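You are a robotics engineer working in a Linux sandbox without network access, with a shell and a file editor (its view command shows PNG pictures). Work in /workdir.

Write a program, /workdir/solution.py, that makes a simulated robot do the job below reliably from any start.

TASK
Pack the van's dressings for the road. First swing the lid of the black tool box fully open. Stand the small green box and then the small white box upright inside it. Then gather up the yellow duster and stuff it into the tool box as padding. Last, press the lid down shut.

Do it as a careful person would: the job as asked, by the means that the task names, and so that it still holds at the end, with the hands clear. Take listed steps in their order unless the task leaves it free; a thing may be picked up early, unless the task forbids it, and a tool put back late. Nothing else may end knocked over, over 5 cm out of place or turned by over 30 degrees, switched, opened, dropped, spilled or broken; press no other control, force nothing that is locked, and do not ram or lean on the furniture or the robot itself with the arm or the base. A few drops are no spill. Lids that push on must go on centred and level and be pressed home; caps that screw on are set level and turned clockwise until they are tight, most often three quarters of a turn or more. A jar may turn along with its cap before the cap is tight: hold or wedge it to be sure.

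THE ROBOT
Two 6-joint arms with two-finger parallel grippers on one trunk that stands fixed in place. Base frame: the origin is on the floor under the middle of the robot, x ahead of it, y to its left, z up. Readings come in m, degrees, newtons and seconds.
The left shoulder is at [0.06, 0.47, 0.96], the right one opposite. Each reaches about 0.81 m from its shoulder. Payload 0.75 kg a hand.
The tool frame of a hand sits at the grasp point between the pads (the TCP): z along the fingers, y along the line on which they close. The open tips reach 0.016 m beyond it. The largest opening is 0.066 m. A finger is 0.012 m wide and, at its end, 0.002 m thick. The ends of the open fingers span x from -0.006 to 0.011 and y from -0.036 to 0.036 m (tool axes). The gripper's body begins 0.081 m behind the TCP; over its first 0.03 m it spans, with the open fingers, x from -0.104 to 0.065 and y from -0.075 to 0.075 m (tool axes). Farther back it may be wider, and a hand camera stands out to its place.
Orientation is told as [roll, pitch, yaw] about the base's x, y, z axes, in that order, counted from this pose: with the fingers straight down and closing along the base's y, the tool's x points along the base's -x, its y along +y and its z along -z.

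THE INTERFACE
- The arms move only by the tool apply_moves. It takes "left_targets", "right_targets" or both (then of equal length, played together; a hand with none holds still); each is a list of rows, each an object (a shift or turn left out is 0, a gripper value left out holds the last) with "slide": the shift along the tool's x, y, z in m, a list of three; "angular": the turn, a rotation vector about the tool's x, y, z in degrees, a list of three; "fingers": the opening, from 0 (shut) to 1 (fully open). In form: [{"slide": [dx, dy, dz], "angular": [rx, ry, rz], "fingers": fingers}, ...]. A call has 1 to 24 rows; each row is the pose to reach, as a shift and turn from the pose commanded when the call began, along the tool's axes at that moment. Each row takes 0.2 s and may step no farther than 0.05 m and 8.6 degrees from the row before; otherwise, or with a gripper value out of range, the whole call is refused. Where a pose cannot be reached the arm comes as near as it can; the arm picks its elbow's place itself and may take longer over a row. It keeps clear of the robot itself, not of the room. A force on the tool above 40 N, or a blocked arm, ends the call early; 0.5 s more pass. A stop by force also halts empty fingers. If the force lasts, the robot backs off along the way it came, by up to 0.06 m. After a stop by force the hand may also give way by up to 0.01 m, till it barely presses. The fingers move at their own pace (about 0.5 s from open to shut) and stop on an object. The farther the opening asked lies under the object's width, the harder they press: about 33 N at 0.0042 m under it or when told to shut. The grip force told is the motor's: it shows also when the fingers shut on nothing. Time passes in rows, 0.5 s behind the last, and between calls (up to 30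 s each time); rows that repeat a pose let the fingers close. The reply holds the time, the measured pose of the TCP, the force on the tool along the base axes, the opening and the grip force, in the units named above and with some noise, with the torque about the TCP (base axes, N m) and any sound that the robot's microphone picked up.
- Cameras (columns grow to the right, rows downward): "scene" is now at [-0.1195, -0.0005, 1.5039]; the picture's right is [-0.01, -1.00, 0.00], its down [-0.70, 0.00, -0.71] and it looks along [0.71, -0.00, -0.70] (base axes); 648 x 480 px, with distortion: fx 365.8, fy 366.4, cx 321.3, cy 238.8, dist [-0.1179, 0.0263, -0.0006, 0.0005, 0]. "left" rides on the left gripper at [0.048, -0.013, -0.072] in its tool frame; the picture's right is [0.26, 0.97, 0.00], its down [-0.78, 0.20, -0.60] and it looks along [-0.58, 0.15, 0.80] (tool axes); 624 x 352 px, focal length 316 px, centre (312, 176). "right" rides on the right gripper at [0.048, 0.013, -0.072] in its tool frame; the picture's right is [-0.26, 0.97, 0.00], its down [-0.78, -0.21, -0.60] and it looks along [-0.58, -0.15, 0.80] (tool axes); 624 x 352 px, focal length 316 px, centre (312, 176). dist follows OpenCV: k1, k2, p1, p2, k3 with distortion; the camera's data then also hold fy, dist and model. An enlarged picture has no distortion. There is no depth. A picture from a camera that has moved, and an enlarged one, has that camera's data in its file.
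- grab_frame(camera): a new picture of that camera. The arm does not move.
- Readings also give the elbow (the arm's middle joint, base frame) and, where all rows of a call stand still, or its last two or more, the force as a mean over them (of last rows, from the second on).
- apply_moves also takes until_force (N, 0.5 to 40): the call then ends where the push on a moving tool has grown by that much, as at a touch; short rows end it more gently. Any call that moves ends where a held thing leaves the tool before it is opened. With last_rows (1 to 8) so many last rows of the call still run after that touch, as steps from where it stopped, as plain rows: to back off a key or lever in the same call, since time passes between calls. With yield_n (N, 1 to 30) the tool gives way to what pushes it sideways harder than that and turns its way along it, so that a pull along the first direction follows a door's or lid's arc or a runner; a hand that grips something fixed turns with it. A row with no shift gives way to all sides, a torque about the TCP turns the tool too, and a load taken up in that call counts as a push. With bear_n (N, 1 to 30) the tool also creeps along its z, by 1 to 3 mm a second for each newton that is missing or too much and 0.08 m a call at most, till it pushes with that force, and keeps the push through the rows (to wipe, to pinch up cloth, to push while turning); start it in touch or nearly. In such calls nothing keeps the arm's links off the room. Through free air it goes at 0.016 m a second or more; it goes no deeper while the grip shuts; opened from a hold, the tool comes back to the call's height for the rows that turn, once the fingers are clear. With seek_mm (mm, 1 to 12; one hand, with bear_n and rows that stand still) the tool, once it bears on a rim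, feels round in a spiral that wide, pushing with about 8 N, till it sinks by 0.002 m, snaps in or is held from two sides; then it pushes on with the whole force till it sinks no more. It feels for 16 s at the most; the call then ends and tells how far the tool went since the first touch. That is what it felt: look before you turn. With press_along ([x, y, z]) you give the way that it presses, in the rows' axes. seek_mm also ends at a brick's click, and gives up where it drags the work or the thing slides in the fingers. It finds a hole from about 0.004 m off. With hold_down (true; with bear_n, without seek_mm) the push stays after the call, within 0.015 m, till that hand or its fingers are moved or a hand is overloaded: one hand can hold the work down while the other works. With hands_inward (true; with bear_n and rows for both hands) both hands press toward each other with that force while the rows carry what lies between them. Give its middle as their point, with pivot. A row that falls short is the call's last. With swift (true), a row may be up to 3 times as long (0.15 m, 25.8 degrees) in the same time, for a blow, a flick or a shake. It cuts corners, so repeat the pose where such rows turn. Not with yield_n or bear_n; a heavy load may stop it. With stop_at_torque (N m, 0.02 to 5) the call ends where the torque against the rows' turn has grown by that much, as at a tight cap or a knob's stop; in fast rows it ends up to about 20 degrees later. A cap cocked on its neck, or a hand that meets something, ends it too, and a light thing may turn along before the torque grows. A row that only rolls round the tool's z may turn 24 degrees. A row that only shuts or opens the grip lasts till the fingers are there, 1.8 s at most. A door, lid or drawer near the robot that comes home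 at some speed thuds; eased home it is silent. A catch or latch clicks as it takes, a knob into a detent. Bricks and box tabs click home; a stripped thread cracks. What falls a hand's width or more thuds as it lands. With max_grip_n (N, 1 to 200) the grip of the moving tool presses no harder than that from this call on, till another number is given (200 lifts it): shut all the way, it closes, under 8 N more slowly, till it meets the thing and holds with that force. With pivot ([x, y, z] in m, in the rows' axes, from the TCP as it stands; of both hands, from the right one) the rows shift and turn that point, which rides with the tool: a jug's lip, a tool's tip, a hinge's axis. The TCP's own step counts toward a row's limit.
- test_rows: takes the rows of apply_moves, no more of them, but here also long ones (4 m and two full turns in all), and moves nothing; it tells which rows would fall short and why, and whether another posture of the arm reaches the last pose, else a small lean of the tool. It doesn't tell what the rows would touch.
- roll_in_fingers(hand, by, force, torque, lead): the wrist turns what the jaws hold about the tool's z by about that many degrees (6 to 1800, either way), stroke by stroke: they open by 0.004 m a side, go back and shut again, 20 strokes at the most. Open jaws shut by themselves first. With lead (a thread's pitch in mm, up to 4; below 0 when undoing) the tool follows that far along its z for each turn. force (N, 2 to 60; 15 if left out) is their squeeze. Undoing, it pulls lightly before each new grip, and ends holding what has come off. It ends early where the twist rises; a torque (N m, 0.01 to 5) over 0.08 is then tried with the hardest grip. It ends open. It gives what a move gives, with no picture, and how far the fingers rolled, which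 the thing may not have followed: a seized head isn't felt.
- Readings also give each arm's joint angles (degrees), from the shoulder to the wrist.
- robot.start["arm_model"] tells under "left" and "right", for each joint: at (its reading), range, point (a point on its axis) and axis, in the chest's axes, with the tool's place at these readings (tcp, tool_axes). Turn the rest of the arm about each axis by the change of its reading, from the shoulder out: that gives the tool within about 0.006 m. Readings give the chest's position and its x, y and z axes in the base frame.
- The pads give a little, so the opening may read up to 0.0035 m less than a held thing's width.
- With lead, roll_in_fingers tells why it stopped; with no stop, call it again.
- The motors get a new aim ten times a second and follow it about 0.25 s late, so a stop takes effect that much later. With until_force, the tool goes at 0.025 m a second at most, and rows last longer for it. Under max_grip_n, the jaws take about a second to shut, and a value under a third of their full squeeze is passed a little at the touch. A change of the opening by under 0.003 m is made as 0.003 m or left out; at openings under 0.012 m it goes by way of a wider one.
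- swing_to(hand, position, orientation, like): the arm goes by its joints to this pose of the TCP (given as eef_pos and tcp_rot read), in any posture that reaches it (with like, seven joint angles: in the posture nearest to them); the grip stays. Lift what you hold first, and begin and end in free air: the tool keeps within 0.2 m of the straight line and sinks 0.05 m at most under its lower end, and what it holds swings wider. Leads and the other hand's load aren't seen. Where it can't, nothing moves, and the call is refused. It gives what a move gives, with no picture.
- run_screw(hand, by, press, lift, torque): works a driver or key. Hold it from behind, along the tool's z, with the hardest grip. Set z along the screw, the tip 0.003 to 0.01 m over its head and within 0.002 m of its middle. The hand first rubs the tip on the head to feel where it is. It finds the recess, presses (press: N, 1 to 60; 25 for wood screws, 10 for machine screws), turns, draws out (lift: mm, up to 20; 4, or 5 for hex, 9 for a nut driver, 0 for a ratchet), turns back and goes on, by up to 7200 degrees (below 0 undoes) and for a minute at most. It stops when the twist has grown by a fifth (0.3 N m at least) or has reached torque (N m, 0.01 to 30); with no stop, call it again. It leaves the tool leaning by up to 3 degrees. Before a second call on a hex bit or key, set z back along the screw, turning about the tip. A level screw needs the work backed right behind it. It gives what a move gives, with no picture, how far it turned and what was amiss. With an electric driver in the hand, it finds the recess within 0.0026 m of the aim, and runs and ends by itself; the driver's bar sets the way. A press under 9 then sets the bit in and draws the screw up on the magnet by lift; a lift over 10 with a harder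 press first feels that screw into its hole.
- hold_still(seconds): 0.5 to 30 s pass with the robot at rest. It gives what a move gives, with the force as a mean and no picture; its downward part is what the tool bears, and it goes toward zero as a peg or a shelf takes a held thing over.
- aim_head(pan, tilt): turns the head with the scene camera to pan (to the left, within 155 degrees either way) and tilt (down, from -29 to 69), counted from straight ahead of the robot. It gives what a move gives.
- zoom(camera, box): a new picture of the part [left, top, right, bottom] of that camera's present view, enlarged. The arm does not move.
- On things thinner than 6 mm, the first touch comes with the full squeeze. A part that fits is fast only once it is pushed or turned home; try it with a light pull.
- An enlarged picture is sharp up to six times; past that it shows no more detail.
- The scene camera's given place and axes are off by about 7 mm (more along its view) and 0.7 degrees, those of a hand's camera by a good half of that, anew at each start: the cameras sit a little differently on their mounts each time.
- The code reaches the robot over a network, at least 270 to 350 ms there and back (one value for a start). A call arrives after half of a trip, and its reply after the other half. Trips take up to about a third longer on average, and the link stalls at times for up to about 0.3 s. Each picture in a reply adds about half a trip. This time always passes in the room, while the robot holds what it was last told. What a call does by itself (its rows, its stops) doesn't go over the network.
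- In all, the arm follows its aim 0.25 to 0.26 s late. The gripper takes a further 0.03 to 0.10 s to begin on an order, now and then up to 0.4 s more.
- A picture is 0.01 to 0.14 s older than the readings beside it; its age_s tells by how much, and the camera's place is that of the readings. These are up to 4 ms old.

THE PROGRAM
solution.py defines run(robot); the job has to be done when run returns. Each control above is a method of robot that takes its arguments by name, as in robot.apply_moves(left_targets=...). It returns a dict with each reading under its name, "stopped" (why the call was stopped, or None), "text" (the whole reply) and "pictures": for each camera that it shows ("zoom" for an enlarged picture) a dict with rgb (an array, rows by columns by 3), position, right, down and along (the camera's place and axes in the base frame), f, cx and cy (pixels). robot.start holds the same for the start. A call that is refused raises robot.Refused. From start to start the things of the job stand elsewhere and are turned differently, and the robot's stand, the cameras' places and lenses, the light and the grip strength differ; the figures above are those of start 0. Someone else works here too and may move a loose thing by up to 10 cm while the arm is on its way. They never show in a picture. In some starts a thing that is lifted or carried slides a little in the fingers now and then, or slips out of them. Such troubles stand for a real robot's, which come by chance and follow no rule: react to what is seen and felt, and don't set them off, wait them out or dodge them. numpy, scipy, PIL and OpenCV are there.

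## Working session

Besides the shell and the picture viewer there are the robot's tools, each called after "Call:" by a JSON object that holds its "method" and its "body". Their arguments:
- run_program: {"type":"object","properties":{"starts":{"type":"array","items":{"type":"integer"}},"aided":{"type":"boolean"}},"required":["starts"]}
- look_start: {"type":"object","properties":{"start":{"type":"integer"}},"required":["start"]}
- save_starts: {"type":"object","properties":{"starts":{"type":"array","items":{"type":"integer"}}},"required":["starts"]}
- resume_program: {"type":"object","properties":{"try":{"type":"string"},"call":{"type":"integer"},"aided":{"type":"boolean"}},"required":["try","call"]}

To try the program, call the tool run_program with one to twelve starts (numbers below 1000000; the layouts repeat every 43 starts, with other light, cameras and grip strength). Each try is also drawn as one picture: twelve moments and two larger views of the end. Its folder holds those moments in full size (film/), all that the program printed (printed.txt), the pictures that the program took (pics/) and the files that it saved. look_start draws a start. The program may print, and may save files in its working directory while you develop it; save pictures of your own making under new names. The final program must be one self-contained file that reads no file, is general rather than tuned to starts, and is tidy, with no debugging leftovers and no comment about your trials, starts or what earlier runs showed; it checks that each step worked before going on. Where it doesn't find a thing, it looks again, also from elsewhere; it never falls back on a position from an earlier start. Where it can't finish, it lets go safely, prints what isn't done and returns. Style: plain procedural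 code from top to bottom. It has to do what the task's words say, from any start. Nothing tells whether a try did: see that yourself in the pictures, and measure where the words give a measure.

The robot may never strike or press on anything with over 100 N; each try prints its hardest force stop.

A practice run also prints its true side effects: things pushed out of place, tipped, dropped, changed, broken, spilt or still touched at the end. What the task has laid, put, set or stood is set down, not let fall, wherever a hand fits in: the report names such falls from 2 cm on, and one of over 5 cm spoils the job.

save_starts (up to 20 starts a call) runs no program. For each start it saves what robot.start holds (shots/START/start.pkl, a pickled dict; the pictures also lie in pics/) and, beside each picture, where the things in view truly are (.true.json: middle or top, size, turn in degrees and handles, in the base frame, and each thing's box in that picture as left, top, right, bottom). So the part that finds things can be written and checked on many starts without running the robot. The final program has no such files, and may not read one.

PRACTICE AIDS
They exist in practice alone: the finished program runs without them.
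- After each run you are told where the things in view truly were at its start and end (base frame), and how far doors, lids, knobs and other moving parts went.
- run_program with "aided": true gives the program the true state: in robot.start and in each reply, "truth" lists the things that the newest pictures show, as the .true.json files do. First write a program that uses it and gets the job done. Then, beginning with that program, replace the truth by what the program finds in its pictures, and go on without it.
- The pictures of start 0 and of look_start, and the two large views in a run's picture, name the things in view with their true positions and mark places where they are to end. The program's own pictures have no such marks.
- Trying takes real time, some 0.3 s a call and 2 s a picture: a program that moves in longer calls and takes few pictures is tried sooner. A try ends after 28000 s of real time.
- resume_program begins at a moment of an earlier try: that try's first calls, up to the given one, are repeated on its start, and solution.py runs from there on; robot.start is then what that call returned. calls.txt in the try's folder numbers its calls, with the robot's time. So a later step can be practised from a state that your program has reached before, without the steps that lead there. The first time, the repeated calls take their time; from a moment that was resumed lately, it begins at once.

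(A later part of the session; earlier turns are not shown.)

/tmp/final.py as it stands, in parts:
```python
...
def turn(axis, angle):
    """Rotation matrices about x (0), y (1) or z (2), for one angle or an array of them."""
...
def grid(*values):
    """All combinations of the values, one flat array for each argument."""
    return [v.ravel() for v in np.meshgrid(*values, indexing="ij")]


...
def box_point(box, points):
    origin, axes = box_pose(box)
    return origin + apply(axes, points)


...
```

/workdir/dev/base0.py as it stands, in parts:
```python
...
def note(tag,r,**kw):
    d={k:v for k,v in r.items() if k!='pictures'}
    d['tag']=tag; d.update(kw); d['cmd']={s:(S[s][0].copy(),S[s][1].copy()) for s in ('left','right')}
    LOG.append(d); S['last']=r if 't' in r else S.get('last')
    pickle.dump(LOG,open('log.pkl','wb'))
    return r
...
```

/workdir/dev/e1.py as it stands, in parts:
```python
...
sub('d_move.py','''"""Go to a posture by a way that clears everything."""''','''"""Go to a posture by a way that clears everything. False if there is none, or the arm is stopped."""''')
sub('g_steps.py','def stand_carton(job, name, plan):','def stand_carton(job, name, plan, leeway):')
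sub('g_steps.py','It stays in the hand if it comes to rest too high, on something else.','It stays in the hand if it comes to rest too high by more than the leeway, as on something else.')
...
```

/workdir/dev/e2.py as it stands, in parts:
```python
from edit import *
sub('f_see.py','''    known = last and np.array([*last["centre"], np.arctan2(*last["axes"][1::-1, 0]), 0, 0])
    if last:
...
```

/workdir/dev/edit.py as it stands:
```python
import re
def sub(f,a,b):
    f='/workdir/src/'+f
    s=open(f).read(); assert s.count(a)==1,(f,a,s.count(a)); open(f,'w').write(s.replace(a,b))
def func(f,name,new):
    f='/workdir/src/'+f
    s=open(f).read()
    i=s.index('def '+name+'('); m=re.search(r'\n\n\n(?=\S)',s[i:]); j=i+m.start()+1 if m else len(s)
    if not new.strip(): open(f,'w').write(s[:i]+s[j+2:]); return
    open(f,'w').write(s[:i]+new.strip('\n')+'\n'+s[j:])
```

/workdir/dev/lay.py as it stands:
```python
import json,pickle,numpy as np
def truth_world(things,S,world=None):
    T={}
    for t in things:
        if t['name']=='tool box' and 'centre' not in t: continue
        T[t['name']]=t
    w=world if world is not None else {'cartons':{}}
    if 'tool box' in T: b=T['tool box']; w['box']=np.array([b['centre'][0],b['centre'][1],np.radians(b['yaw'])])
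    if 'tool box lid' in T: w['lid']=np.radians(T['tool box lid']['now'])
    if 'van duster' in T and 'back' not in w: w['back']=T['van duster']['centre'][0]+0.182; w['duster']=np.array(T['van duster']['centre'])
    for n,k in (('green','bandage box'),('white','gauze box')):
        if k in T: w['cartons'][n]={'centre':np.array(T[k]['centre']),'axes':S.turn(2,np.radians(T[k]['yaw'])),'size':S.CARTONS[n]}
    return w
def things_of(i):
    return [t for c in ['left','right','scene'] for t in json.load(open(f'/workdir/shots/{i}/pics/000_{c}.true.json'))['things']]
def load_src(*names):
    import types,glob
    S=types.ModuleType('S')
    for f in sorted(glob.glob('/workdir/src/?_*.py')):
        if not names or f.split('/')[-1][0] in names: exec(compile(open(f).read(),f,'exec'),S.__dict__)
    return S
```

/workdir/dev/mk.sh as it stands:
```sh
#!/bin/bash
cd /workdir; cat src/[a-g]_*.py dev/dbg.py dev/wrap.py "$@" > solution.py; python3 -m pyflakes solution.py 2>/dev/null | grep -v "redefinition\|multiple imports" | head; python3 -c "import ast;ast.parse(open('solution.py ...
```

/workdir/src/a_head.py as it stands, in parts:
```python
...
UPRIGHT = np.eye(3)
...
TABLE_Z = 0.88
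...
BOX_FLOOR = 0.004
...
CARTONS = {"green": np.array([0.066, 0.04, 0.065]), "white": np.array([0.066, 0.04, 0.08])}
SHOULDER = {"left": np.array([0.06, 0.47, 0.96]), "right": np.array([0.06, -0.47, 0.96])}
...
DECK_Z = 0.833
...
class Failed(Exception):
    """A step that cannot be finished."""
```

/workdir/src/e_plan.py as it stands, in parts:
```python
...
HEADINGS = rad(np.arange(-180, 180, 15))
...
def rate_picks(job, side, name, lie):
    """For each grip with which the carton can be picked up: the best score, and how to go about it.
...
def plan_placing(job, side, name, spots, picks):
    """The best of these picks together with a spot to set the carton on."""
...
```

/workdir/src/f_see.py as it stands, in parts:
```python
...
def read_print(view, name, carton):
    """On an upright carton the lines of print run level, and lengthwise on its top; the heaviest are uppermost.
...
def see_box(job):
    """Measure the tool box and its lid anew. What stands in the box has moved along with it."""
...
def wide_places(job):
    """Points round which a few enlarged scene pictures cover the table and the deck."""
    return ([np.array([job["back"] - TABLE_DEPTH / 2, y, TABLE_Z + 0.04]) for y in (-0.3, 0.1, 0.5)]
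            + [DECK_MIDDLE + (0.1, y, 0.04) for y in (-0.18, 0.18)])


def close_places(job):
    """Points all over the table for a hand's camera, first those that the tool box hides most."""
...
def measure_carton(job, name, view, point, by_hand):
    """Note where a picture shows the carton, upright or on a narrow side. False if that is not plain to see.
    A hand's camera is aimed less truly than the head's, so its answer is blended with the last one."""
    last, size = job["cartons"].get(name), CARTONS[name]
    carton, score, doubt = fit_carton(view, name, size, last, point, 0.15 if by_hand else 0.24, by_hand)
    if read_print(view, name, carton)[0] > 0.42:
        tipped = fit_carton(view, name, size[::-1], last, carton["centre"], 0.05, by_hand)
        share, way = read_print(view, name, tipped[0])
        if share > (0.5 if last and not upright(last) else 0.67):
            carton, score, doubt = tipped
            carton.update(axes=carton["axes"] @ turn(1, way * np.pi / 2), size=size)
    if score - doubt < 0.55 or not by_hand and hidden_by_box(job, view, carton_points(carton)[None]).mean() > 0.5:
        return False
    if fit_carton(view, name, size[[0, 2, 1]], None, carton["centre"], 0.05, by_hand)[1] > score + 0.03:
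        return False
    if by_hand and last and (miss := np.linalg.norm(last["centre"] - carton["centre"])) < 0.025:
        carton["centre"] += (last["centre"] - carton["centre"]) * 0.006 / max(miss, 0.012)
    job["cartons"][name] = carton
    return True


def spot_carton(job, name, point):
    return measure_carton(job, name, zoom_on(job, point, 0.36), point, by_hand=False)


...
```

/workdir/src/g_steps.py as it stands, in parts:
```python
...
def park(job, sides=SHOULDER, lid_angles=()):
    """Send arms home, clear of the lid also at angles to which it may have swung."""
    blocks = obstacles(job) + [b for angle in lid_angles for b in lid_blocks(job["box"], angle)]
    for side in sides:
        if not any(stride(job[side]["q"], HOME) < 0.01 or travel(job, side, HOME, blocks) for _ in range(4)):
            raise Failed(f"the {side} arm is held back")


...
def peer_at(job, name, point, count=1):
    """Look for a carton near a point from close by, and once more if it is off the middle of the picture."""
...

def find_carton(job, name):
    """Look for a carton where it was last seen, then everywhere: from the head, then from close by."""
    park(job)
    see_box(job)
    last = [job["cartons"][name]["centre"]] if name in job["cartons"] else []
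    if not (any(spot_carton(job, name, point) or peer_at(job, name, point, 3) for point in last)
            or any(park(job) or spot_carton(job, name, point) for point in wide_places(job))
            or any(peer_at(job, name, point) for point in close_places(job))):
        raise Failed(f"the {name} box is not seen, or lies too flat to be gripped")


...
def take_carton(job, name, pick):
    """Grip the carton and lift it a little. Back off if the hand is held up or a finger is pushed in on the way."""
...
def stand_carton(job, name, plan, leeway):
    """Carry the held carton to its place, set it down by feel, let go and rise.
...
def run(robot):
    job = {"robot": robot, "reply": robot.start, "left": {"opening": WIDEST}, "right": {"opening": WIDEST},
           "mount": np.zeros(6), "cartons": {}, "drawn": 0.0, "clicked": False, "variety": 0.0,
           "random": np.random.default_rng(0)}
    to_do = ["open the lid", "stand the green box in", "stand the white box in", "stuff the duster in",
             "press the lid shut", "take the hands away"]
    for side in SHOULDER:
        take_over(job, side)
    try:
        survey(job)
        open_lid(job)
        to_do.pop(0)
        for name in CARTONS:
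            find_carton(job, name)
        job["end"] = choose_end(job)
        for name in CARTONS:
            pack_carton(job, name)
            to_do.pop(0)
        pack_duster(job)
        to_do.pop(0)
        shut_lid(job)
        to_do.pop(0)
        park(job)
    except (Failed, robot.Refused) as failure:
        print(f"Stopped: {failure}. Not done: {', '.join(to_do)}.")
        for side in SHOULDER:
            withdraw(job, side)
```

```bash
cd /workdir/dev && cat > r1.py <<'E'
from edit import *
sub('f_see.py','''    """Note where a picture shows the carton, upright or on a narrow side. False if that is not plain to see.
    A hand's camera is aimed less truly than the head's, so its answer is blended with the last one."""''',
'''    """Note where a picture shows the carton, upright or on a narrow side. False if it is at most glimpsed.
    A hand's camera is aimed less truly than the head's, so its answer is blended with the last one."""''')
sub('f_see.py','''    if read_print(view, name, carton)[0] > 0.42:''','''    if score > job["glimpses"].get(name, [0.47])[0]:
        job["glimpses"][name] = score, carton["centre"]
    if read_print(view, name, carton)[0] > 0.42:''')
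sub('f_see.py','''    job["cartons"][name] = carton
    return True
''','''    job["cartons"][name] = carton
    job["glimpses"].pop(name, None)
    return True
''')
func('g_steps.py','find_carton','''
def follow_glimpse(job, name):
    return name in job["glimpses"] and peer_at(job, name, job["glimpses"].pop(name)[1], 3)


def find_carton(job, name):
    """Look for a carton where it was last seen, then everywhere: from the head, then from close by."""
    park(job)
    see_box(job)
    last = [job["cartons"][name]["centre"]] if name in job["cartons"] else []
    if not (any(spot_carton(job, name, point) or peer_at(job, name, point, 3) for point in last)
            or any(park(job) or spot_carton(job, name, point) for point in wide_places(job))
            or follow_glimpse(job, name)
            or any(peer_at(job, name, point) or follow_glimpse(job, name) for point in close_places(job))):
        raise Failed(f"the {name} box is not seen, or lies too flat to be gripped")
''')
sub('g_steps.py','''"cartons": {}, "drawn": 0.0, "clicked": False, "variety": 0.0,
''','''"cartons": {}, "glimpses": {}, "drawn": 0.0, "clicked": False, "variety": 0.0,
''')
E
python3 r1.py && ./mk.sh; sed -n 20,40p ../runs/034_start221/calls.txt
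```

```text
20 35.5 s zoom
21 36.9 s zoom
22 43.7 s apply_moves
23 44.8 s apply_moves
24 46.1 s apply_moves
25 46.4 s grab_frame
26 50.6 s apply_moves
27 51.8 s apply_moves
28 52.2 s grab_frame
29 57.8 s apply_moves
30 59.9 s apply_moves
31 65.3 s apply_moves
32 65.7 s grab_frame
33 70.5 s apply_moves
34 71.8 s apply_moves
35 72.2 s grab_frame
36 77.4 s apply_moves
37 83.1 s apply_moves
38 84.2 s apply_moves
39 84.6 s grab_frame
40 91.3 s apply_moves
```

Call:
{"method": "resume_program", "body": {"try": "034_start221", "call": 30, "aided": true}}

```text
start 221: the program ran to its end; ended at 478 s after 167 calls; force stops 0; side effects: none; picture: runs/035_start221/film.png
truly, at the start (base frame, m): tool box lid middle [0.397, -0.065, 1.12], turned to 68.0 degrees (shut 0.0, open 105.0); bandage box middle [0.348, -0.142, 0.912], turned 53.0 degrees; tool box top [0.391, 0.04, 0.884], turned -177.0 degrees; gauze box middle [0.405, -0.308, 0.92], turned 141.0 degrees; van duster middle [0.423, 0.45, 0.881], its own corners [[0.234, 0.546, 0.882], [0.246, 0.344, 0.881], [0.604, 0.36, 0.881], [0.593, 0.562, 0.881]], 100% lying open; tool box middle [0.391, 0.04, 0.941], turned -177.0 degrees; loading list board middle [0.591, 0.5, 1.242], turned -90.0 degrees; torch middle [0.37, 0.65, 0.902], turned -70.0 degrees; gate key middle [0.591, -0.305, 1.25], turned -90.0 degrees; cleaning list board middle [0.591, 0.3, 1.242], turned -90.0 degrees; daily check board middle [0.591, 0.7, 1.242], turned -90.0 degrees; kiosk key middle [0.591, -0.23, 1.25], turned -90.0 degrees; ramp key middle [0.591, -0.155, 1.25], turned -90.0 degrees
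truly, at the end (base frame, m): tool box lid middle [0.391, 0.042, 1.047], turned to -0.0 degrees (shut 0.0, open 105.0); gauze box middle [0.368, 0.025, 0.924], turned 138.0 degrees; van duster middle [0.468, 0.048, 0.907], its own corners [[0.434, 0.021, 0.886], [0.383, 0.059, 0.885], [0.441, -0.026, 0.886], [0.497, 0.063, 0.885]], 26% lying open; tool box middle [0.391, 0.041, 0.941], turned -177.0 degrees; loading list board middle [0.591, 0.5, 1.242], turned -90.0 degrees; torch middle [0.37, 0.65, 0.902], turned -70.0 degrees; gate key middle [0.591, -0.305, 1.25], turned -90.0 degrees; cleaning list board middle [0.591, 0.3, 1.242], turned -90.0 degrees; daily check board middle [0.591, 0.7, 1.242], turned -90.0 degrees; kiosk key middle [0.591, -0.23, 1.25], turned -90.0 degrees; ramp key middle [0.591, -0.155, 1.25], turned -91.0 degrees
truly, parts that move: tool box lid turns from 0 (shut) to 105 (open) degrees: 68 at the start, -0 to 105 on the way, -0 at the end
```

```bash
cd /workdir/dev && python3 rep.py ../runs/035_* | cut -c1-600; python3 showlog.py ../runs/035_start221 0 75 | grep -v "print\|fitbox" | cut -c1-150
```

```text
035_start221 L6 b[128   4  36] t0 g[24 15 44] t0 cloth max[166  94  32] box moved 1/1 F33 cpu45 164:click
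     !measure_carton o !measure_carton !measure_carton !measure_carton !measure_carton !measure_carton !measure_carton Tg16 Sg21 Tg28 Sg23 !measure_carton Tw45 Sw23 Tw29 Sw29 !measure_carton D21 c636/0 c205/0 c337/0 press 
1 sw l 61.0 [299 470 1155] e [0 0 0] F [6 0 6] g65.9/0 lid105.0 G[421 -173 912]55/0 W[405 -308 920]141/0 box[391 40 942]-177/0
2 sw r 62.1 [300 -470 1155] e [0 0 0] F [2 1 4] g65.9/0
3 aim_head 
4 grab_frame scene
5 aim_head 
6 grab_frame scene
7 zoom scene
8 zoom scene
   # fit green up [ 0.418 -0.315  0.912] 141 0.36 0.12
   # fit green up [ 0.408 -0.375  0.913] 59 0.32 0.12
   # measure_carton green -> False
9 zoom scene
   # fit white up [ 0.405 -0.307  0.92 ] 143 0.76 0.12
   # fit white lying [ 0.419 -0.305  0.9  ] 57 0.47 0.12
   # measure_carton white -> True
   # lid_overlap -> -0.031
10 zoom scene
11 zoom scene
   # fit green up [ 0.418 -0.315  0.912] 141 0.35 0.12
   # fit green up [ 0.407 -0.375  0.913] 59 0.32 0.12
   # measure_carton green -> False
12 zoom scene
   # fit green up [ 0.212 -0.036  0.912] 86 0.23 0.12
   # fit green up [ 0.213 -0.04   0.913] 147 0.23 0.12
   # measure_carton green -> False
13 zoom scene
   # fit green up [0.196 0.281 0.912] 60 0.19 0.12
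   # fit green up [0.196 0.281 0.913] 59 0.18 0.12
   # measure_carton green -> False
14 zoom scene
   # fit green up [-0.183 -0.396  0.866] 99 0.15 0.12
   # fit green up [-0.215 -0.435  0.866] 8 0.15 0.12
   # measure_carton green -> False
15 zoom scene
   # fit green up [-0.183 -0.059  0.866] 34 0.15 0.12
   # fit green up [-0.247 -0.082  0.866] 59 0.15 0.12
   # measure_carton green -> False
   # plan_look right room 0.028 pick None cpu 0.0
16 ap r 86.0 [502 -207 1006] e [-3 -1 -3] F [-2 -3 5] g65.9/0
17 ap r 87.1 [502 -207 1006] e [-3 -1 -4] F [-2 -3 5] g65.9/0
18 ap r 88.4 [504 -206 1007] e [0 -1 -2] F [-12 -7 0] g65.9/0
19 grab_frame right
   # fit green up [ 0.42  -0.168  0.909] 52 0.65 0.12
   # measure_carton green -> False
   # plan_look right room 0.029 pick None cpu 0.0
20 ap r 91.8 [416 -200 993] e [-3 -1 -4] F [-1 2 -3] g65.9/0
21 ap r 93.1 [419 -199 999] e [0 0 0] F [-5 -1 -4] g65.9/0
22 grab_frame right
   # fit green up [ 0.422 -0.173  0.921] 52 0.85 0.12
   # fit green lying [ 0.41  -0.165  0.907] 52 0.71 0.12
   # measure_carton green -> True
23 ap r 99.5 [300 -470 1155] e [0 1 -2] F [2 1 -6] g65.9/0
24 zoom scene
25 zoom scene
   # fit white up [ 0.405 -0.307  0.92 ] 142 0.77 0.00
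   # fit white lying [ 0.439 -0.317  0.9  ] 57 0.50 0.12
   # measure_carton white -> True
   # choose_end -> 1
   # TAKE green right room 0.016
   # plan_peek green right room 0.013 pick None cpu 0.0
26 ap r 115.1 [407 -209 1020] e [-1 -2 -3] F [2 -2 6] g65.9/0
27 ap r 116.2 [407 -209 1020] e [-1 -1 -2] F [1 -1 7] g65.9/0
28 ap r 117.4 [409 -208 1022] e [0 0 0] F [-10 -7 -4] g65.9/0
29 grab_frame right
   # fit green up [ 0.422 -0.173  0.922] 51 0.86 0.00
   # fit green lying [ 0.414 -0.159  0.9  ] 51 0.75 0.12
   # measure_carton green -> True
   # line_up green -> True
30 ap r 120.7 [390 -218 977] e [-2 -1 -7] F [12 6 0] g65.9/0
31 ap r 122.0 [391 -218 983] e [-1 0 -1] F [2 1 -9] g65.9/0
32 ap r 125.0 [406 -194 958] e [-1 0 1] F [-10 -7 2] g65.9/0
33 ap r 126.6 [410 -187 950] e [-1 0 1] F [-10 -7 2] g65.9/0
34 ap r 129.7 [411 -186 950] e [1 1 0] F [-7 -3 -1] g39.8/9 G[413 -167 913]53/0
35 ap r 131.3 [409 -186 987] e [-2 1 -2] F [2 2 -11] g39.8/10 G[411 -169 949]53/0
   # take_carton green -> True
   # STAND green room 0.021 [ 0.07  -0.1    0.865]
36 ap r 138.1 [157 -243 1090] e .. F [3 -2 6] g39.4/9 G[165 -235 1050]103/17
37 ap r 142.4 [78 -116 993] e [-1 -1 0] F [-2 -11 -1] g39.4/9 G[70 -105 953]122/5
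38 ap r 144.6 [77 -117 951] e [-1 -1 -2] F [3 -1 8] g39.4/10 G[67 -107 911]123/5
39 ap r 146.7 [77 -117 918] e [-1 -1 -2] F [2 1 6] g39.4/9 G[65 -106 880]123/5
40 ap r 150.8 [76 -116 904] e [-2 0 -17] F [1 -2 9] g39.4/10 G[64 -106 866]124/4
41 sw r 151.9 [77 -116 904] e [0 0 0] F [3 2 1] g39.4/9
42 ap r 153.4 [77 -116 904] e [0 0 0] F [4 3 0] g56.2/0 G[66 -104 865]124/0
43 ap r 155.8 [78 -116 991] e [-1 -1 -2] F [0 4 -10] g56.2/0
44 ap r 161.7 [302 -404 1169] e .. F [-9 0 -11] g56.2/0
45 ap r 163.3 [297 -469 1156] e [-2 1 -2] F [0 2 4] g56.2/0
46 zoom scene
47 zoom scene
   # fit green up [ 0.066 -0.103  0.866] 123 0.95 0.01
   # fit green lying [ 0.074 -0.106  0.853] 149 0.72 0.12
   # measure_carton green -> True
   # TAKE green left room 0.028
   # plan_peek green left room 0.021 pick None cpu 0.0
48 ap l 174.2 [52 -64 946] e [0 1 0] F [-1 23 -4] g65.9/0
49 ap l 175.3 [52 -64 946] e [0 0 -1] F [0 23 -4] g65.9/0
50 grab_frame left
   # fit green up [ 0.066 -0.099  0.858] 122 0.98 0.00
   # fit green lying [ 0.066 -0.112  0.845] 127 0.70 0.12
   # measure_carton green -> True
   # line_up green -> True
51 ap l 178.9 [72 -96 927] e [0 2 -2] F [-3 30 -5] g65.9/0
52 ap l 181.0 [69 -99 888] e [1 1 -3] F [1 -6 6] g65.9/0
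53 ap l 182.4 [67 -100 877] e [1 1 -3] F [1 -7 6] g65.9/0
54 ap l 183.7 [67 -100 876] e [0 1 -3] F [3 -25 1] g65.9/0
55 ap l 185.0 [67 -98 872] e [0 3 -7] F [3 -33 -1] g65.9/0
56 ap l 186.3 [66 -100 877] e [0 1 -1] F [0 4 -9] g65.9/0
57 ap l 189.3 [66 -99 878] e [0 1 -1] F [1 2 -2] g40.6/9 G[61 -107 866]123/1
58 ap l 190.8 [66 -99 914] e [-1 3 -5] F [1 1 -9] g40.6/10 G[61 -106 902]123/1
   # take_carton green -> True
   # STAND green room 0.023 [0.264 0.036 0.916]
59 ap l 197.4 [264 38 1030] e [1 1 -3] F [-4 6 0] g39.8/10 G[263 33 1014]4/6
60 ap l 198.4 [264 38 1030] e [1 1 -3] F [-3 6 0] g39.8/10
61 ap l 199.7 [265 37 1031] e [1 1 -2] F [-2 3 -8] g39.8/9 G[264 32 1015]4/6
62 ap l 201.8 [265 39 989] e [1 2 -5] F [9 -18 4] g39.8/9 G[263 33 973]4/6
63 ap l 203.7 [264 39 960] e [1 3 -1] F [1 -3 7] g39.8/9 G[263 34 944]4/7
64 ap l 207.7 [265 38 933] e [1 1 -28] F [4 -8 9] g39.0/9 G[263 32 918]4/4
65 sw l 208.9 [265 38 933] e [0 0 0] F [0 -1 0] g39.0/9
66 ap l 210.3 [265 38 933] e [0 0 0] F [-1 0 0] g56.2/0 G[263 30 916]4/0
67 ap l 212.6 [264 37 1030] e [0 1 -4] F [-4 9 -9] g56.2/0
68 ap l 218.3 [378 342 1155] e .. F [15 -6 10] g56.2/0
69 ap l 221.8 [299 470 1155] e [0 0 -2] F [12 -1 10] g56.2/0
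70 zoom scene
71 zoom scene
   # fit green up [0.273 0.033 0.912] 2 0.70 0.01
   # measure_carton green -> False
   # plan_look left room 0.033 pick None cpu 0.0
72 ap l 225.8 [299 470 1155] e [-1 0 -2] F [-2 0 -2] g65.9/0
73 ap l 231.6 [362 174 1106] e .. F [-12 12 -9] g65.9/0
74 ap l 234.4 [276 49 1008] e [-1 -1 -2] F [-7 21 -8] g65.9/0
75 grab_frame left
```

```bash
cd /workdir/dev && cat > exp5.py <<'E'


def lay_down(job, name, where):
    c = job['cartons'][name]; size = CARTONS[name]
    yaw, way, dy = grid(HEADINGS, [-1, 1], [0, -0.04, -0.08] if where == 'table' else [0])
    if where == 'table': xy, z = c['centre'][:2], TABLE_Z
    elif where == 'deck': xy, z = np.array([0.08, -0.1]), DECK_Z
    else: xy, z = box_point(job['box'], [0.03 * job['end'] * (1 if name == 'green' else -1), 0, 0])[:2], TABLE_Z + BOX_FLOOR
    frames = turn(2, yaw) @ turn(1, way * np.pi / 2)
    centres = np.array([*xy, z + size[0] / 2]) + dy[:, None] * [0, 1, 0]
    for _ in range(3):
        plans = []
        for side in SHOULDER:
            picks = [p for p in rate_picks(job, side, name, UPRIGHT) if p['room'] > 0.008]
            if picks: plans.append(plan_placing(job, side, name, (centres, frames, 0.01 * job['random'].random(len(centres)) - 0.1 * dy), picks))
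        plan = max(plans, key=lambda p: p['score'], default={'room': -1})
        note('LAY', name, where, plan['room'])
        if plan['room'] < 0.005: return False
        if take_carton(job, name, plan['pick']):
            plan['carton'] = {'centre': np.array([*plan['carton']['centre'][:2], z + size[2] / 2]), 'axes': np.eye(3), 'size': size}
            stand_carton(job, name, plan, 0.03); find_carton(job, name); return True
        find_carton(job, name)
_pack = pack_carton
def pack_carton(job, name):
    for where in ('table', 'box', 'deck'):
        if lay_down(job, name, where): break
    _pack(job, name)
def pack_duster(job): pass
def shut_lid(job): pass
E
./mk.sh dev/exp5.py
```

```text
(no output)
```

Call:
{"method": "run_program", "body": {"starts": [177,174,178,180,141,150], "aided": true}}

```text
start 177: the program ran to its end; ended at 355 s after 147 calls; force stops 0; side effects: none; picture: runs/036_start177/film.png
truly, at the start (base frame, m): tool box lid middle [0.344, 0.063, 1.12], turned to 68.0 degrees (shut 0.0, open 105.0); bandage box middle [0.43, -0.209, 0.912], turned 154.0 degrees; gauze box middle [0.455, -0.408, 0.92], turned 110.0 degrees; van duster middle [0.473, 0.4, 0.881], its own corners [[0.284, 0.496, 0.882], [0.296, 0.294, 0.881], [0.654, 0.31, 0.881], [0.643, 0.512, 0.881]], 100% lying open; tool box middle [0.449, 0.059, 0.941], turned 88.0 degrees; torch middle [0.42, 0.6, 0.902], turned -70.0 degrees; loading list board middle [0.641, 0.45, 1.242], turned -90.0 degrees; gate key middle [0.641, -0.355, 1.25], turned -90.0 degrees; daily check board middle [0.641, 0.65, 1.242], turned -90.0 degrees; kiosk key middle [0.641, -0.28, 1.25], turned -90.0 degrees; cleaning list board middle [0.641, 0.25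, 1.242], turned -90.0 degrees; ramp key middle [0.641, -0.205, 1.25], turned -90.0 degrees
truly, at the end (base frame, m): tool box lid middle [0.275, 0.066, 1.097], turned to 105.0 degrees (shut 0.0, open 105.0); van duster middle [0.473, 0.4, 0.881], its own corners [[0.284, 0.496, 0.882], [0.296, 0.294, 0.881], [0.654, 0.31, 0.881], [0.643, 0.512, 0.881]], 100% lying open; tool box middle [0.449, 0.059, 0.941], turned 88.0 degrees; torch middle [0.42, 0.6, 0.902], turned -70.0 degrees; loading list board middle [0.641, 0.45, 1.242], turned -90.0 degrees; gate key middle [0.641, -0.355, 1.25], turned -90.0 degrees; daily check board middle [0.641, 0.65, 1.242], turned -90.0 degrees; kiosk key middle [0.641, -0.28, 1.25], turned -90.0 degrees; cleaning list board middle [0.641, 0.25, 1.242], turned -90.0 degrees; ramp key middle [0.641, -0.205, 1.25], turned -90.0 degrees
truly, parts that move: tool box lid turns from 0 (shut) to 105 (open) degrees: 68 at the start, 68 to 105 on the way, 105 at the end

start 174: the program ran to its end; ended at 428 s after 172 calls; force stops 0; side effects: none; picture: runs/036_start174/film.png
truly, at the start (base frame, m): tool box lid middle [0.36, 0.029, 1.12], turned to 68.0 degrees (shut 0.0, open 105.0); bandage box middle [0.345, -0.209, 0.912], turned -14.0 degrees; gauze box middle [0.435, -0.362, 0.92], turned -110.0 degrees; van duster middle [0.473, 0.4, 0.881], its own corners [[0.284, 0.496, 0.882], [0.296, 0.294, 0.881], [0.654, 0.31, 0.881], [0.643, 0.512, 0.881]], 100% lying open; tool box middle [0.465, 0.041, 0.941], turned 96.0 degrees; torch middle [0.42, 0.6, 0.902], turned -70.0 degrees; loading list board middle [0.641, 0.45, 1.242], turned -90.0 degrees; gate key middle [0.641, -0.355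, 1.25], turned -90.0 degrees; daily check board middle [0.641, 0.65, 1.242], turned -90.0 degrees; kiosk key middle [0.641, -0.28, 1.25], turned -90.0 degrees; cleaning list board middle [0.641, 0.25, 1.242], turned -90.0 degrees; ramp key middle [0.641, -0.205, 1.25], turned -90.0 degrees
truly, at the end (base frame, m): tool box lid middle [0.304, 0.019, 1.097], turned to 105.0 degrees (shut 0.0, open 105.0); bandage box middle [0.455, 0.17, 0.916], turned -80.0 degrees; tool box top [0.476, 0.049, 0.884], turned 100.0 degrees; gauze box middle [0.486, 0.076, 0.924], turned 114.0 degrees; van duster middle [0.473, 0.4, 0.881], its own corners [[0.284, 0.496, 0.882], [0.296, 0.294, 0.881], [0.654, 0.31, 0.881], [0.643, 0.512, 0.881]], 100% lying open; tool box middle [0.476, 0.049, 0.941], turned 100.0 degrees; torch middle [0.42, 0.6, 0.902], turned -70.0 degrees; loading list board middle [0.641, 0.45, 1.242], turned -90.0 degrees; gate key middle [0.641, -0.355, 1.25], turned -90.0 degrees; daily check board middle [0.641, 0.65, 1.242], turned -90.0 degrees; kiosk key middle [0.641, -0.28, 1.25], turned -90.0 degrees; cleaning list board middle [0.641, 0.25, 1.242], turned -90.0 degrees; ramp key middle [0.641, -0.205, 1.25], turned -90.0 degrees
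truly, parts that move: tool box lid turns from 0 (shut) to 105 (open) degrees: 68 at the start, 68 to 105 on the way, 105 at the end

start 178: the program ran to its end; ended at 308 s after 109 calls; force stops 0; side effects: bandage box tipped; picture: runs/036_start178/film.png
truly, at the start (base frame, m): tool box lid middle [0.397, -0.065, 1.12], turned to 68.0 degrees (shut 0.0, open 105.0); bandage box middle [0.348, -0.142, 0.912], turned 53.0 degrees; tool box top [0.391, 0.04, 0.884], turned -177.0 degrees; gauze box middle [0.405, -0.308, 0.92], turned 141.0 degrees; van duster middle [0.423, 0.45, 0.881], its own corners [[0.234, 0.546, 0.882], [0.246, 0.344, 0.881], [0.604, 0.36, 0.881], [0.593, 0.562, 0.881]], 100% lying open; tool box middle [0.391, 0.04, 0.941], turned -177.0 degrees; loading list board middle [0.591, 0.5, 1.242], turned -90.0 degrees; torch middle [0.37, 0.65, 0.902], turned -70.0 degrees; gate key middle [0.591, -0.305, 1.25], turned -90.0 degrees; cleaning list board middle [0.591, 0.3, 1.242], turned -90.0 degrees; daily check board middle [0.591, 0.7, 1.242], turned -90.0 degrees; kiosk key middle [0.591, -0.23, 1.25], turned -90.0 degrees; ramp key middle [0.591, -0.155, 1.25], turned -90.0 degrees
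truly, at the end (base frame, m): tool box lid middle [0.4, -0.134, 1.097], turned to 105.0 degrees (shut 0.0, open 105.0); bandage box middle [0.35, -0.217, 0.913], turned 118.0 degrees; tool box top [0.391, 0.04, 0.884], turned -177.0 degrees; gauze box middle [0.405, -0.308, 0.92], turned 141.0 degrees; van duster middle [0.423, 0.45, 0.881], its own corners [[0.234, 0.546, 0.882], [0.246, 0.344, 0.881], [0.604, 0.36, 0.881], [0.593, 0.562, 0.881]], 100% lying open; tool box middle [0.391, 0.04, 0.942], turned -177.0 degrees; loading list board middle [0.591, 0.5, 1.242], turned -90.0 degrees; torch middle [0.37, 0.65, 0.902], turned -70.0 degrees; gate key middle [0.591, -0.305, 1.25], turned -90.0 degrees; cleaning list board middle [0.591, 0.3, 1.242], turned -90.0 degrees; daily check board middle [0.591, 0.7, 1.242], turned -90.0 degrees; kiosk key middle [0.591, -0.23, 1.25], turned -90.0 degrees; ramp key middle [0.591, -0.155, 1.25], turned -91.0 degrees
truly, parts that move: tool box lid turns from 0 (shut) to 105 (open) degrees: 68 at the start, 68 to 105 on the way, 105 at the end
Stopped: the green box does not stand in the tool box. Not done: stand the green box in, stand the white box in, stuff the duster in, press the lid shut, take the hands away.

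start 180: the program ran to its end; ended at 380 s after 162 calls; force stops 0; side effects: none; picture: runs/036_start180/film.png
truly, at the start (base frame, m): tool box lid middle [0.418, 0.092, 1.12], turned to 68.0 degrees (shut 0.0, open 105.0); bandage box middle [0.494, -0.302, 0.912], turned 175.0 degrees; gauze box middle [0.402, -0.267, 0.92], turned -50.0 degrees; van duster middle [0.523, 0.4, 0.881], its own corners [[0.334, 0.496, 0.882], [0.346, 0.294, 0.881], [0.704, 0.31, 0.881], [0.693, 0.512, 0.881]], 100% lying open; tool box middle [0.521, 0.071, 0.941], turned 78.0 degrees; torch middle [0.47, 0.6, 0.902], turned -70.0 degrees; loading list board middle [0.691, 0.45, 1.242], turned -90.0 degrees; gate key middle [0.691, -0.355, 1.25], turned -90.0 degrees; kiosk key middle [0.691, -0.28, 1.25], turned -90.0 degrees; daily check board middle [0.691, 0.65, 1.242], turned -90.0 degrees
truly, at the end (base frame, m): tool box lid middle [0.35, 0.106, 1.097], turned to 105.0 degrees (shut 0.0, open 105.0); bandage box middle [0.532, 0.008, 0.916], turned -132.0 degrees; tool box top [0.521, 0.071, 0.884], turned 78.0 degrees; gauze box middle [0.514, 0.178, 0.924], turned 82.0 degrees; van duster middle [0.523, 0.4, 0.881], its own corners [[0.334, 0.496, 0.882], [0.346, 0.294, 0.881], [0.704, 0.31, 0.881], [0.693, 0.512, 0.881]], 100% lying open; tool box middle [0.521, 0.071, 0.941], turned 78.0 degrees; torch middle [0.47, 0.6, 0.902], turned -70.0 degrees; loading list board middle [0.691, 0.45, 1.242], turned -90.0 degrees; gate key middle [0.691, -0.355, 1.25], turned -90.0 degrees; daily check board middle [0.691, 0.65, 1.242], turned -90.0 degrees; kiosk key middle [0.691, -0.28, 1.25], turned -90.0 degrees
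truly, parts that move: tool box lid turns from 0 (shut) to 105 (open) degrees: 68 at the start, 68 to 105 on the way, 105 at the end

start 141: the program ran to its end; ended at 291 s after 121 calls; force stops 0; side effects: none; picture: runs/036_start141/film.png
truly, at the start (base frame, m): tool box lid middle [0.505, 0.06, 1.12], turned to 68.0 degrees (shut 0.0, open 105.0); bandage box middle [0.324, -0.291, 0.912], turned 2.0 degrees; tool box top [0.4, 0.06, 0.884], turned -90.0 degrees; gauze box middle [0.496, -0.361, 0.92], turned 112.0 degrees; van duster middle [0.473, 0.4, 0.881], its own corners [[0.284, 0.496, 0.882], [0.296, 0.294, 0.881], [0.654, 0.31, 0.881], [0.643, 0.512, 0.881]], 100% lying open; tool box middle [0.4, 0.06, 0.941], turned -90.0 degrees; torch middle [0.42, 0.6, 0.902], turned -70.0 degrees; loading list board middle [0.641, 0.45, 1.242], turned -90.0 degrees; gate key middle [0.641, -0.355, 1.25], turned -90.0 degrees; kiosk key middle [0.641, -0.28, 1.25], turned -90.0 degrees; daily check board middle [0.641, 0.65, 1.242], turned -90.0 degrees; cleaning list board middle [0.641, 0.25, 1.242], turned -90.0 degrees; ramp key middle [0.641, -0.205, 1.25], turned -90.0 degrees
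truly, at the end (base frame, m): tool box lid middle [0.574, 0.06, 1.097], turned to 105.0 degrees (shut 0.0, open 105.0); bandage box middle [0.431, -0.051, 0.916], turned -16.0 degrees; tool box top [0.4, 0.06, 0.884], turned -90.0 degrees; gauze box middle [0.44, 0.055, 0.924], turned 30.0 degrees; van duster middle [0.473, 0.4, 0.881], its own corners [[0.284, 0.496, 0.882], [0.296, 0.294, 0.881], [0.654, 0.31, 0.881], [0.643, 0.512, 0.881]], 100% lying open; tool box middle [0.4, 0.06, 0.941], turned -90.0 degrees; torch middle [0.42, 0.6, 0.902], turned -70.0 degrees; loading list board middle [0.641, 0.45, 1.242], turned -90.0 degrees; gate key middle [0.641, -0.355, 1.25], turned -90.0 degrees; kiosk key middle [0.641, -0.28, 1.25], turned -90.0 degrees; daily check board middle [0.641, 0.65, 1.242], turned -90.0 degrees; cleaning list board middle [0.641, 0.25, 1.242], turned -90.0 degrees; ramp key middle [0.641, -0.205, 1.25], turned -90.0 degrees
truly, parts that move: tool box lid turns from 0 (shut) to 105 (open) degrees: 68 at the start, 68 to 105 on the way, 105 at the end

start 150: the program ran to its end; ended at 327 s after 136 calls; force stops 0; side effects: none; picture: runs/036_start150/film.png
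truly, at the start (base frame, m): tool box lid middle [0.339, 0.087, 1.12], turned to 68.0 degrees (shut 0.0, open 105.0); bandage box middle [0.375, -0.224, 0.912], turned -125.0 degrees; gauze box middle [0.503, -0.235, 0.92], turned 107.0 degrees; van duster middle [0.523, 0.4, 0.881], its own corners [[0.334, 0.496, 0.882], [0.346, 0.294, 0.881], [0.704, 0.31, 0.881], [0.693, 0.512, 0.881]], 100% lying open; tool box middle [0.444, 0.083, 0.941], turned 88.0 degrees; torch middle [0.47, 0.6, 0.902], turned -70.0 degrees; loading list board middle [0.691, 0.45, 1.242], turned -90.0 degrees; gate key middle [0.691, -0.355, 1.25], turned -90.0 degrees; kiosk key middle [0.691, -0.28, 1.25], turned -90.0 degrees; daily check board middle [0.691, 0.65, 1.242], turned -90.0 degrees
truly, at the end (base frame, m): tool box lid middle [0.27, 0.089, 1.097], turned to 105.0 degrees (shut 0.0, open 105.0); tool box top [0.445, 0.083, 0.884], turned 88.0 degrees; gauze box middle [0.444, 0.216, 0.924], turned -90.0 degrees; van duster middle [0.523, 0.4, 0.881], its own corners [[0.334, 0.496, 0.882], [0.346, 0.294, 0.881], [0.704, 0.31, 0.881], [0.693, 0.512, 0.881]], 100% lying open; tool box middle [0.445, 0.083, 0.941], turned 88.0 degrees; torch middle [0.47, 0.6, 0.902], turned -70.0 degrees; loading list board middle [0.691, 0.45, 1.242], turned -90.0 degrees; gate key middle [0.691, -0.355, 1.25], turned -90.0 degrees; kiosk key middle [0.691, -0.28, 1.25], turned -90.0 degrees; daily check board middle [0.691, 0.65, 1.242], turned -90.0 degrees
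truly, parts that move: tool box lid turns from 0 (shut) to 105 (open) degrees: 68 at the start, 68 to 105 on the way, 105 at the end
```

```bash
cd /workdir/dev && python3 rep.py ../runs/036_* | cut -c1-600; python3 showlog.py ../runs/036_start178 20 75 | grep -v "fitbox" | cut -c1-150
```

```text
036_start141 L12 b[111  31  36] t0 g[ 5 40 44] t0 cloth max[452 254   2] box moved 0/0 F28 cpu30
     o o Tg34 Sg20 Tg22 Sg22 !measure_carton Tw44 Sw18 Tw20 Sw22 !measure_carton 
036_start150 L21 b[-43   7  36] t0 g[133   6  44] t0 cloth max[437 251   2] box moved 1/1 F28 cpu38
     o o Tg34 Sg29 Tg20 Sg15 !measure_carton Tw51 Sw18 Tw20 Sw32 Tw46 Sw21 !measure_carton 
036_start174 L2 b[123   0  36] t0 g[ 25 -15  44] t0 cloth max[474 245   2] box moved 13/13 F31 cpu44 44:stopped in row 2 (right hand): the held 
     o o Tg11 !take_carton Tg19 Sg29 Tg7 Sg45 Tg17 Sg23 !measure_carton Tw51 Sw18 Tw20 Sw36 Tw27 Sw20 !measure_carton 
036_start177 L5 b[-43  23  36] t0 g[-123  -15   44] t0 cloth max[459 196   2] box moved 0/0 F27 cpu47
     o o Tg24 Sg29 Tg20 Sg15 !measure_carton Tw51 Sw18 Tw18 !line_up !take_carton Tw18 !line_up !take_carton Tw37 Sw34 Tw44 Sw15 !measure_carton 
036_start178 L6 b[ 54 255  33] t90 g[  4 348  40] t0 cloth max[229 514   2] box moved 0/0 F25 cpu66
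     !measure_carton o o !measure_carton !measure_carton !measure_carton !measure_carton !measure_carton Tg9 Sg19 Tg13 !line_up !take_carton Tg10 !line_up !take_carton Tg13 !line_up !take_carton Tg13 !line_up !take_carton Tg13 !line_up !take_carton Tg9 !line_up !take_carton Tg10 !line_up !take_carton Tg21 !line_up !take_carton reen box in, stand the white box in, stuff the duster in, press the lid shut, take the hands away.
036_start180 L8 b[-59 -24  36] t0 g[103  29  44] t0 cloth max[467 271   2] box moved 0/0 F31 cpu50
     o o Tg16 Sg29 Tg27 !line_up !take_carton Tg20 Sg17 !measure_carton Tw51 Sw18 Tw20 Sw49 Tw46 Sw12 !measure_carton 
   # fit green up [0.185 0.342 0.912] 96 0.21 0.12
   # print green 0.5 0.0
   # fit green up [0.184 0.34  0.913] 96 0.21 0.12
   # print green 0.5 0.0
   # measure_carton green -> False
20 zoom scene
   # fit green up [-0.182 -0.44   0.866] 57 0.15 0.12
   # print green 0.5 0.0
   # fit green up [-0.25  -0.481  0.866] 91 0.15 0.12
   # print green 0.5 0.0
   # measure_carton green -> False
21 zoom scene
   # fit green up [-0.177 -0.018  0.866] 17 0.15 0.12
   # print green 0.5 0.0
   # fit green up [-0.243 -0.084  0.866] 166 0.15 0.12
   # print green 0.5 0.0
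   # measure_carton green -> False
   # plan_look right room 0.03 pick None cpu 0.0
22 ap r 42.9 [395 -197 991] e [0 -1 -1] F [-15 -7 0] g66.0/0
23 grab_frame right
   # fit green up [ 0.352 -0.136  0.917] 49 0.92 0.12
   # fit green lying [ 0.34  -0.129  0.907] 53 0.83 0.12
   # measure_carton green -> True
24 ap r 47.9 [299 -471 1154] e [0 -1 -3] F [12 2 7] g66.0/0
25 zoom scene
26 zoom scene
   # fit white up [ 0.405 -0.304  0.92 ] 141 0.80 0.00
   # fit white lying [ 0.445 -0.32   0.9  ] 57 0.52 0.12
   # measure_carton white -> True
   # choose_end -> 1
   # LAY green table 0.019
   # TAKE green right room 0.009
   # plan_peek green right room 0.025 pick None cpu 0.0
27 ap r 61.6 [323 -198 1038] e [2 -14 1] F [0 -2 4] g66.0/0
28 ap r 63.1 [319 -184 1034] e [-1 -1 -3] F [2 -3 6] g66.0/0
29 ap r 64.4 [320 -183 1036] e [-1 0 -1] F [-6 -8 -3] g66.0/0
30 grab_frame right
   # fit green up [ 0.353 -0.146  0.912] 50 0.94 0.01
   # fit green lying [ 0.35  -0.131  0.899] 50 0.74 0.12
   # measure_carton green -> True
   # line_up green -> True
31 ap r 68.8 [319 -193 965] e [-1 -1 -2] F [-2 3 6] g66.0/0
32 ap r 72.5 [337 -164 949] e [1 0 1] F [-8 -8 4] g66.0/0
33 ap r 74.4 [342 -156 942] e [0 -2 1] F [-7 -8 4] g66.0/0 G[348 -141 912]54/0
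34 ap r 77.5 [341 -154 943] e [-1 0 1] F [-8 -6 4] g39.8/9 G[337 -134 913]60/1
35 ap r 79.7 [342 -155 980] e [1 0 -2] F [4 -1 -10] g39.6/9 G[339 -137 948]59/1
   # take_carton green -> True
   # STAND green room 0.019 [ 0.352 -0.216  0.912]
36 ap r 85.7 [402 -249 1061] e .. F [10 4 -2] g39.6/9 G[430 -243 1048]85/86
37 ap r 89.3 [328 -232 1031] e [0 -2 1] F [-7 -8 -7] g39.6/9 G[358 -217 1022]174/90
38 ap r 91.4 [327 -232 988] e [-2 -2 -2] F [1 -1 7] g39.6/9 G[356 -216 979]-175/89
39 ap r 93.4 [326 -231 955] e [-2 -1 -3] F [1 1 7] g39.6/9 G[354 -214 945]-174/89
40 ap r 97.5 [326 -231 946] e [-2 -1 -13] F [0 0 7] g39.6/9 G[355 -214 936]-172/89
41 sw r 98.6 [325 -232 944] e [0 -1 -1] F [-2 -1 -4] g39.6/9 G[354 -215 934]-164/89
42 ap r 99.9 [324 -232 944] e [-1 -1 -1] F [0 2 -2] g55.7/0 G[350 -217 913]118/90
43 ap r 102.1 [326 -233 1028] e [-1 -3 -1] F [3 2 -10] g55.7/0
44 ap r 105.4 [300 -470 1156] e [1 0 -1] F [2 2 -8] g55.7/0
45 zoom scene
46 zoom scene
   # fit green up [ 0.346 -0.229  0.912] -31 0.72 0.12
   # print green 0.715 -1.0
   # fit green up [ 0.345 -0.229  0.913] -31 0.72 0.12
   # print green 0.715 -1.0
   # fit green lying [ 0.343 -0.233  0.9  ] 118 0.55 0.12
   # measure_carton green -> True
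   # TAKE green right room 0.013
   # plan_peek green right room 0.025 pick None cpu 0.0
47 ap r 112.0 [300 -471 1158] e [0 -1 1] F [5 -1 0] g65.8/0
48 ap r 118.0 [336 -325 1037] e .. F [-2 2 5] g65.8/0
49 ap r 120.3 [300 -245 1010] e [-1 -3 -2] F [-1 -1 6] g65.8/0
50 ap r 121.6 [301 -242 1010] e [-1 0 -2] F [-6 -10 -1] g65.8/0
51 grab_frame right
   # fit green up [ 0.345 -0.22   0.9  ] 27 0.95 0.12
   # print green 0.881 -1.0
   # fit green up [ 0.345 -0.22   0.9  ] 27 0.95 0.12
   # print green 0.878 -1.0
   # fit green lying [ 0.342 -0.23   0.903] 60 0.72 0.12
   # measure_carton green -> True
   # line_up green -> False
   # take_carton green -> False
52 ap r 129.6 [326 -438 1095] e .. F [2 2 -8] g65.8/0
53 ap r 132.8 [299 -471 1156] e [-1 -1 -1] F [2 2 -7] g65.8/0
54 zoom scene
55 zoom scene
   # fit green up [ 0.346 -0.229  0.912] -31 0.73 0.12
   # print green 0.713 -1.0
   # fit green up [ 0.345 -0.229  0.913] -31 0.73 0.12
   # print green 0.713 -1.0
   # fit green lying [ 0.343 -0.233  0.9  ] 117 0.54 0.12
   # measure_carton green -> True
   # TAKE green right room 0.01
   # plan_peek green right room 0.012 pick None cpu 0.0
56 ap r 143.8 [335 -306 1006] e .. F [0 1 7] g65.8/0
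57 ap r 146.2 [332 -234 997] e [0 1 -2] F [0 2 -4] g65.8/0
58 grab_frame right
   # fit green up [ 0.344 -0.214  0.903] 26 0.94 0.12
   # print green 0.869 -1.0
   # fit green up [ 0.344 -0.214  0.905] 26 0.94 0.12
   # print green 0.871 -1.0
   # fit green lying [ 0.34  -0.203  0.886] 26 0.76 0.12
   # measure_carton green -> True
   # line_up green -> False
   # take_carton green -> False
59 ap r 154.3 [291 -381 1111] e .. F [-8 -2 -9] g65.8/0
60 ap r 157.4 [301 -469 1155] e [2 1 -2] F [-9 2 -11] g65.8/0
61 zoom scene
62 zoom scene
   # fit green up [ 0.346 -0.229  0.912] -31 0.72 0.12
   # print green 0.712 -1.0
   # fit green up [ 0.345 -0.228  0.913] -31 0.72 0.12
   # print green 0.713 -1.0
   # fit green lying [ 0.346 -0.235  0.9  ] 10 0.55 0.12
   # measure_carton green -> True
   # TAKE green right room 0.013
   # plan_peek green right room 0.023 pick None cpu 0.0
63 ap r 168.1 [303 -334 1058] e .. F [5 6 5] g65.8/0
64 ap r 171.2 [287 -243 1019] e [-2 -1 -2] F [1 0 7] g65.8/0
65 ap r 172.6 [288 -242 1020] e [-2 1 -1] F [-5 -8 -1] g65.8/0
66 grab_frame right
   # fit green up [ 0.345 -0.219  0.899] 27 0.94 0.12
   # print green 0.881 -1.0
   # fit green up [ 0.344 -0.22   0.899] 28 0.94 0.12
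   # print green 0.88 -1.0
   # fit green lying [ 0.339 -0.232  0.903] 60 0.72 0.12
   # measure_carton green -> True
   # line_up green -> False
   # take_carton green -> False
67 ap r 180.6 [320 -437 1102] e [20 33 -55] F [-8 -3 -8] g65.8/0
68 ap r 183.5 [299 -470 1158] e [-1 0 1] F [-8 0 -11] g65.8/0
69 zoom scene
70 zoom scene
   # fit green up [ 0.346 -0.229  0.912] -31 0.73 0.12
   # print green 0.711 -1.0
   # fit green up [ 0.346 -0.229  0.913] -31 0.73 0.12
   # print green 0.711 -1.0
   # fit green lying [ 0.343 -0.233  0.9  ] 118 0.55 0.12
   # measure_carton green -> True
   # TAKE green right room 0.013
   # plan_peek green right room 0.022 pick None cpu 0.0
71 ap r 194.2 [285 -316 1021] e .. F [7 12 3] g65.8/0
72 ap r 196.7 [288 -244 1017] e [-2 -2 -3] F [3 13 0] g65.8/0
73 ap r 198.0 [290 -242 1022] e [0 0 1] F [1 4 -5] g65.8/0
74 grab_frame right
   # fit green up [ 0.344 -0.22   0.899] 27 0.94 0.12
   # print green 0.884 -1.0
   # fit green up [ 0.344 -0.22   0.899] 27 0.94 0.12
   # print green 0.88 -1.0
   # fit green lying [ 0.342 -0.232  0.904] 64 0.73 0.12
   # measure_carton green -> True
   # line_up green -> False
   # take_carton green -> False
75 ap r 206.0 [309 -420 1065] e .. F [2 2 -8] g65.8/0
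```

```bash
cd /workdir/dev && python3 showlog.py ../runs/036_start174 | grep -v "fitbox\|print\|lying" | cut -c1-170 | grep -B14 -A6 " box\[" | sed -n 8,90p
```

```text
8 zoom scene
   # fit green up [ 0.344 -0.207  0.912] 166 0.92 0.12
   # measure_carton green -> True
9 zoom scene
   # fit white up [ 0.434 -0.361  0.92 ] 68 0.74 0.12
   # measure_carton white -> True
   # lid_overlap -> -0.398
   # plan_lid_push left room 0.029 pick None cpu 0.5
10 ap l 13.4 [300 470 1157] e [0 0 0] F [3 0 4] g0.0/15
11 ap l 16.6 [465 224 1149] e [-1 1 -3] F [-19 5 -8] g0.0/15
12 ap l 20.8 [365 211 1186] e [0 0 -5] F [18 -3 8] g0.0/16 lid105.0 box[465 41 942]96/0
13 ap l 23.2 [465 224 1149] e [-1 1 -3] F [-20 2 -9] g0.0/16
14 ap l 26.4 [299 471 1154] e [-1 1 -3] F [12 0 8] g0.0/16
15 zoom scene
   # lid_overlap -> -0.402
16 zoom scene
17 zoom scene
--
34 ap r 84.1 [358 -283 1016] e [-1 -1 -2] F [1 0 6] g66.0/0
35 grab_frame right
   # fit green up [ 0.381 -0.292  0.909] 164 0.91 0.00
   # measure_carton green -> True
   # line_up green -> True
36 ap r 87.6 [327 -277 960] e [-2 -1 -3] F [1 2 7] g66.0/0
37 ap r 88.9 [328 -277 961] e [-1 -1 -3] F [-7 -8 -1] g66.0/0
38 ap r 91.8 [354 -285 933] e [-1 -2 -3] F [-1 3 7] g66.0/0
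39 ap r 93.4 [362 -287 925] e [-2 -2 -3] F [0 2 7] g66.0/0
40 ap r 94.6 [363 -286 926] e [0 -1 -1] F [-7 -9 2] g66.0/0
41 ap r 97.1 [364 -285 927] e [1 0 -1] F [-4 -5 1] g38.8/10 G[382 -284 913]-15/0
42 ap r 98.7 [363 -287 965] e [0 -2 -2] F [0 0 -11] g38.8/10 G[380 -286 925]-15/9
   # take_carton green -> True
   # STAND green room 0.029 [ 0.344 -0.207  0.912]
43 ap r 104.0 [345 -226 1027] e [-2 -4 -4] F [-16 -6 -6] g38.6/11 G[331 -195 990]-73/65 box[475 48 941]100/0
44 ap r 106.5 [349 -220 1034] e [1 3 3] F [1 -1 0] g0.0/13 G[361 -215 913]-95/90 box[476 49 941]100/0 stopped in row 2 (right hand): the held thing left the tool; the com
45 sw r 107.6 [349 -220 1034] e [0 0 0] F [6 2 3] g0.0/12
46 ap r 112.2 [299 -470 1156] e [0 0 -1] F [3 1 -7] g0.0/12
47 zoom scene
48 zoom scene
   # fit green up [ 0.361 -0.213  0.912] 174 0.91 0.12
   # fit green up [ 0.36  -0.213  0.913] 176 0.90 0.12
```

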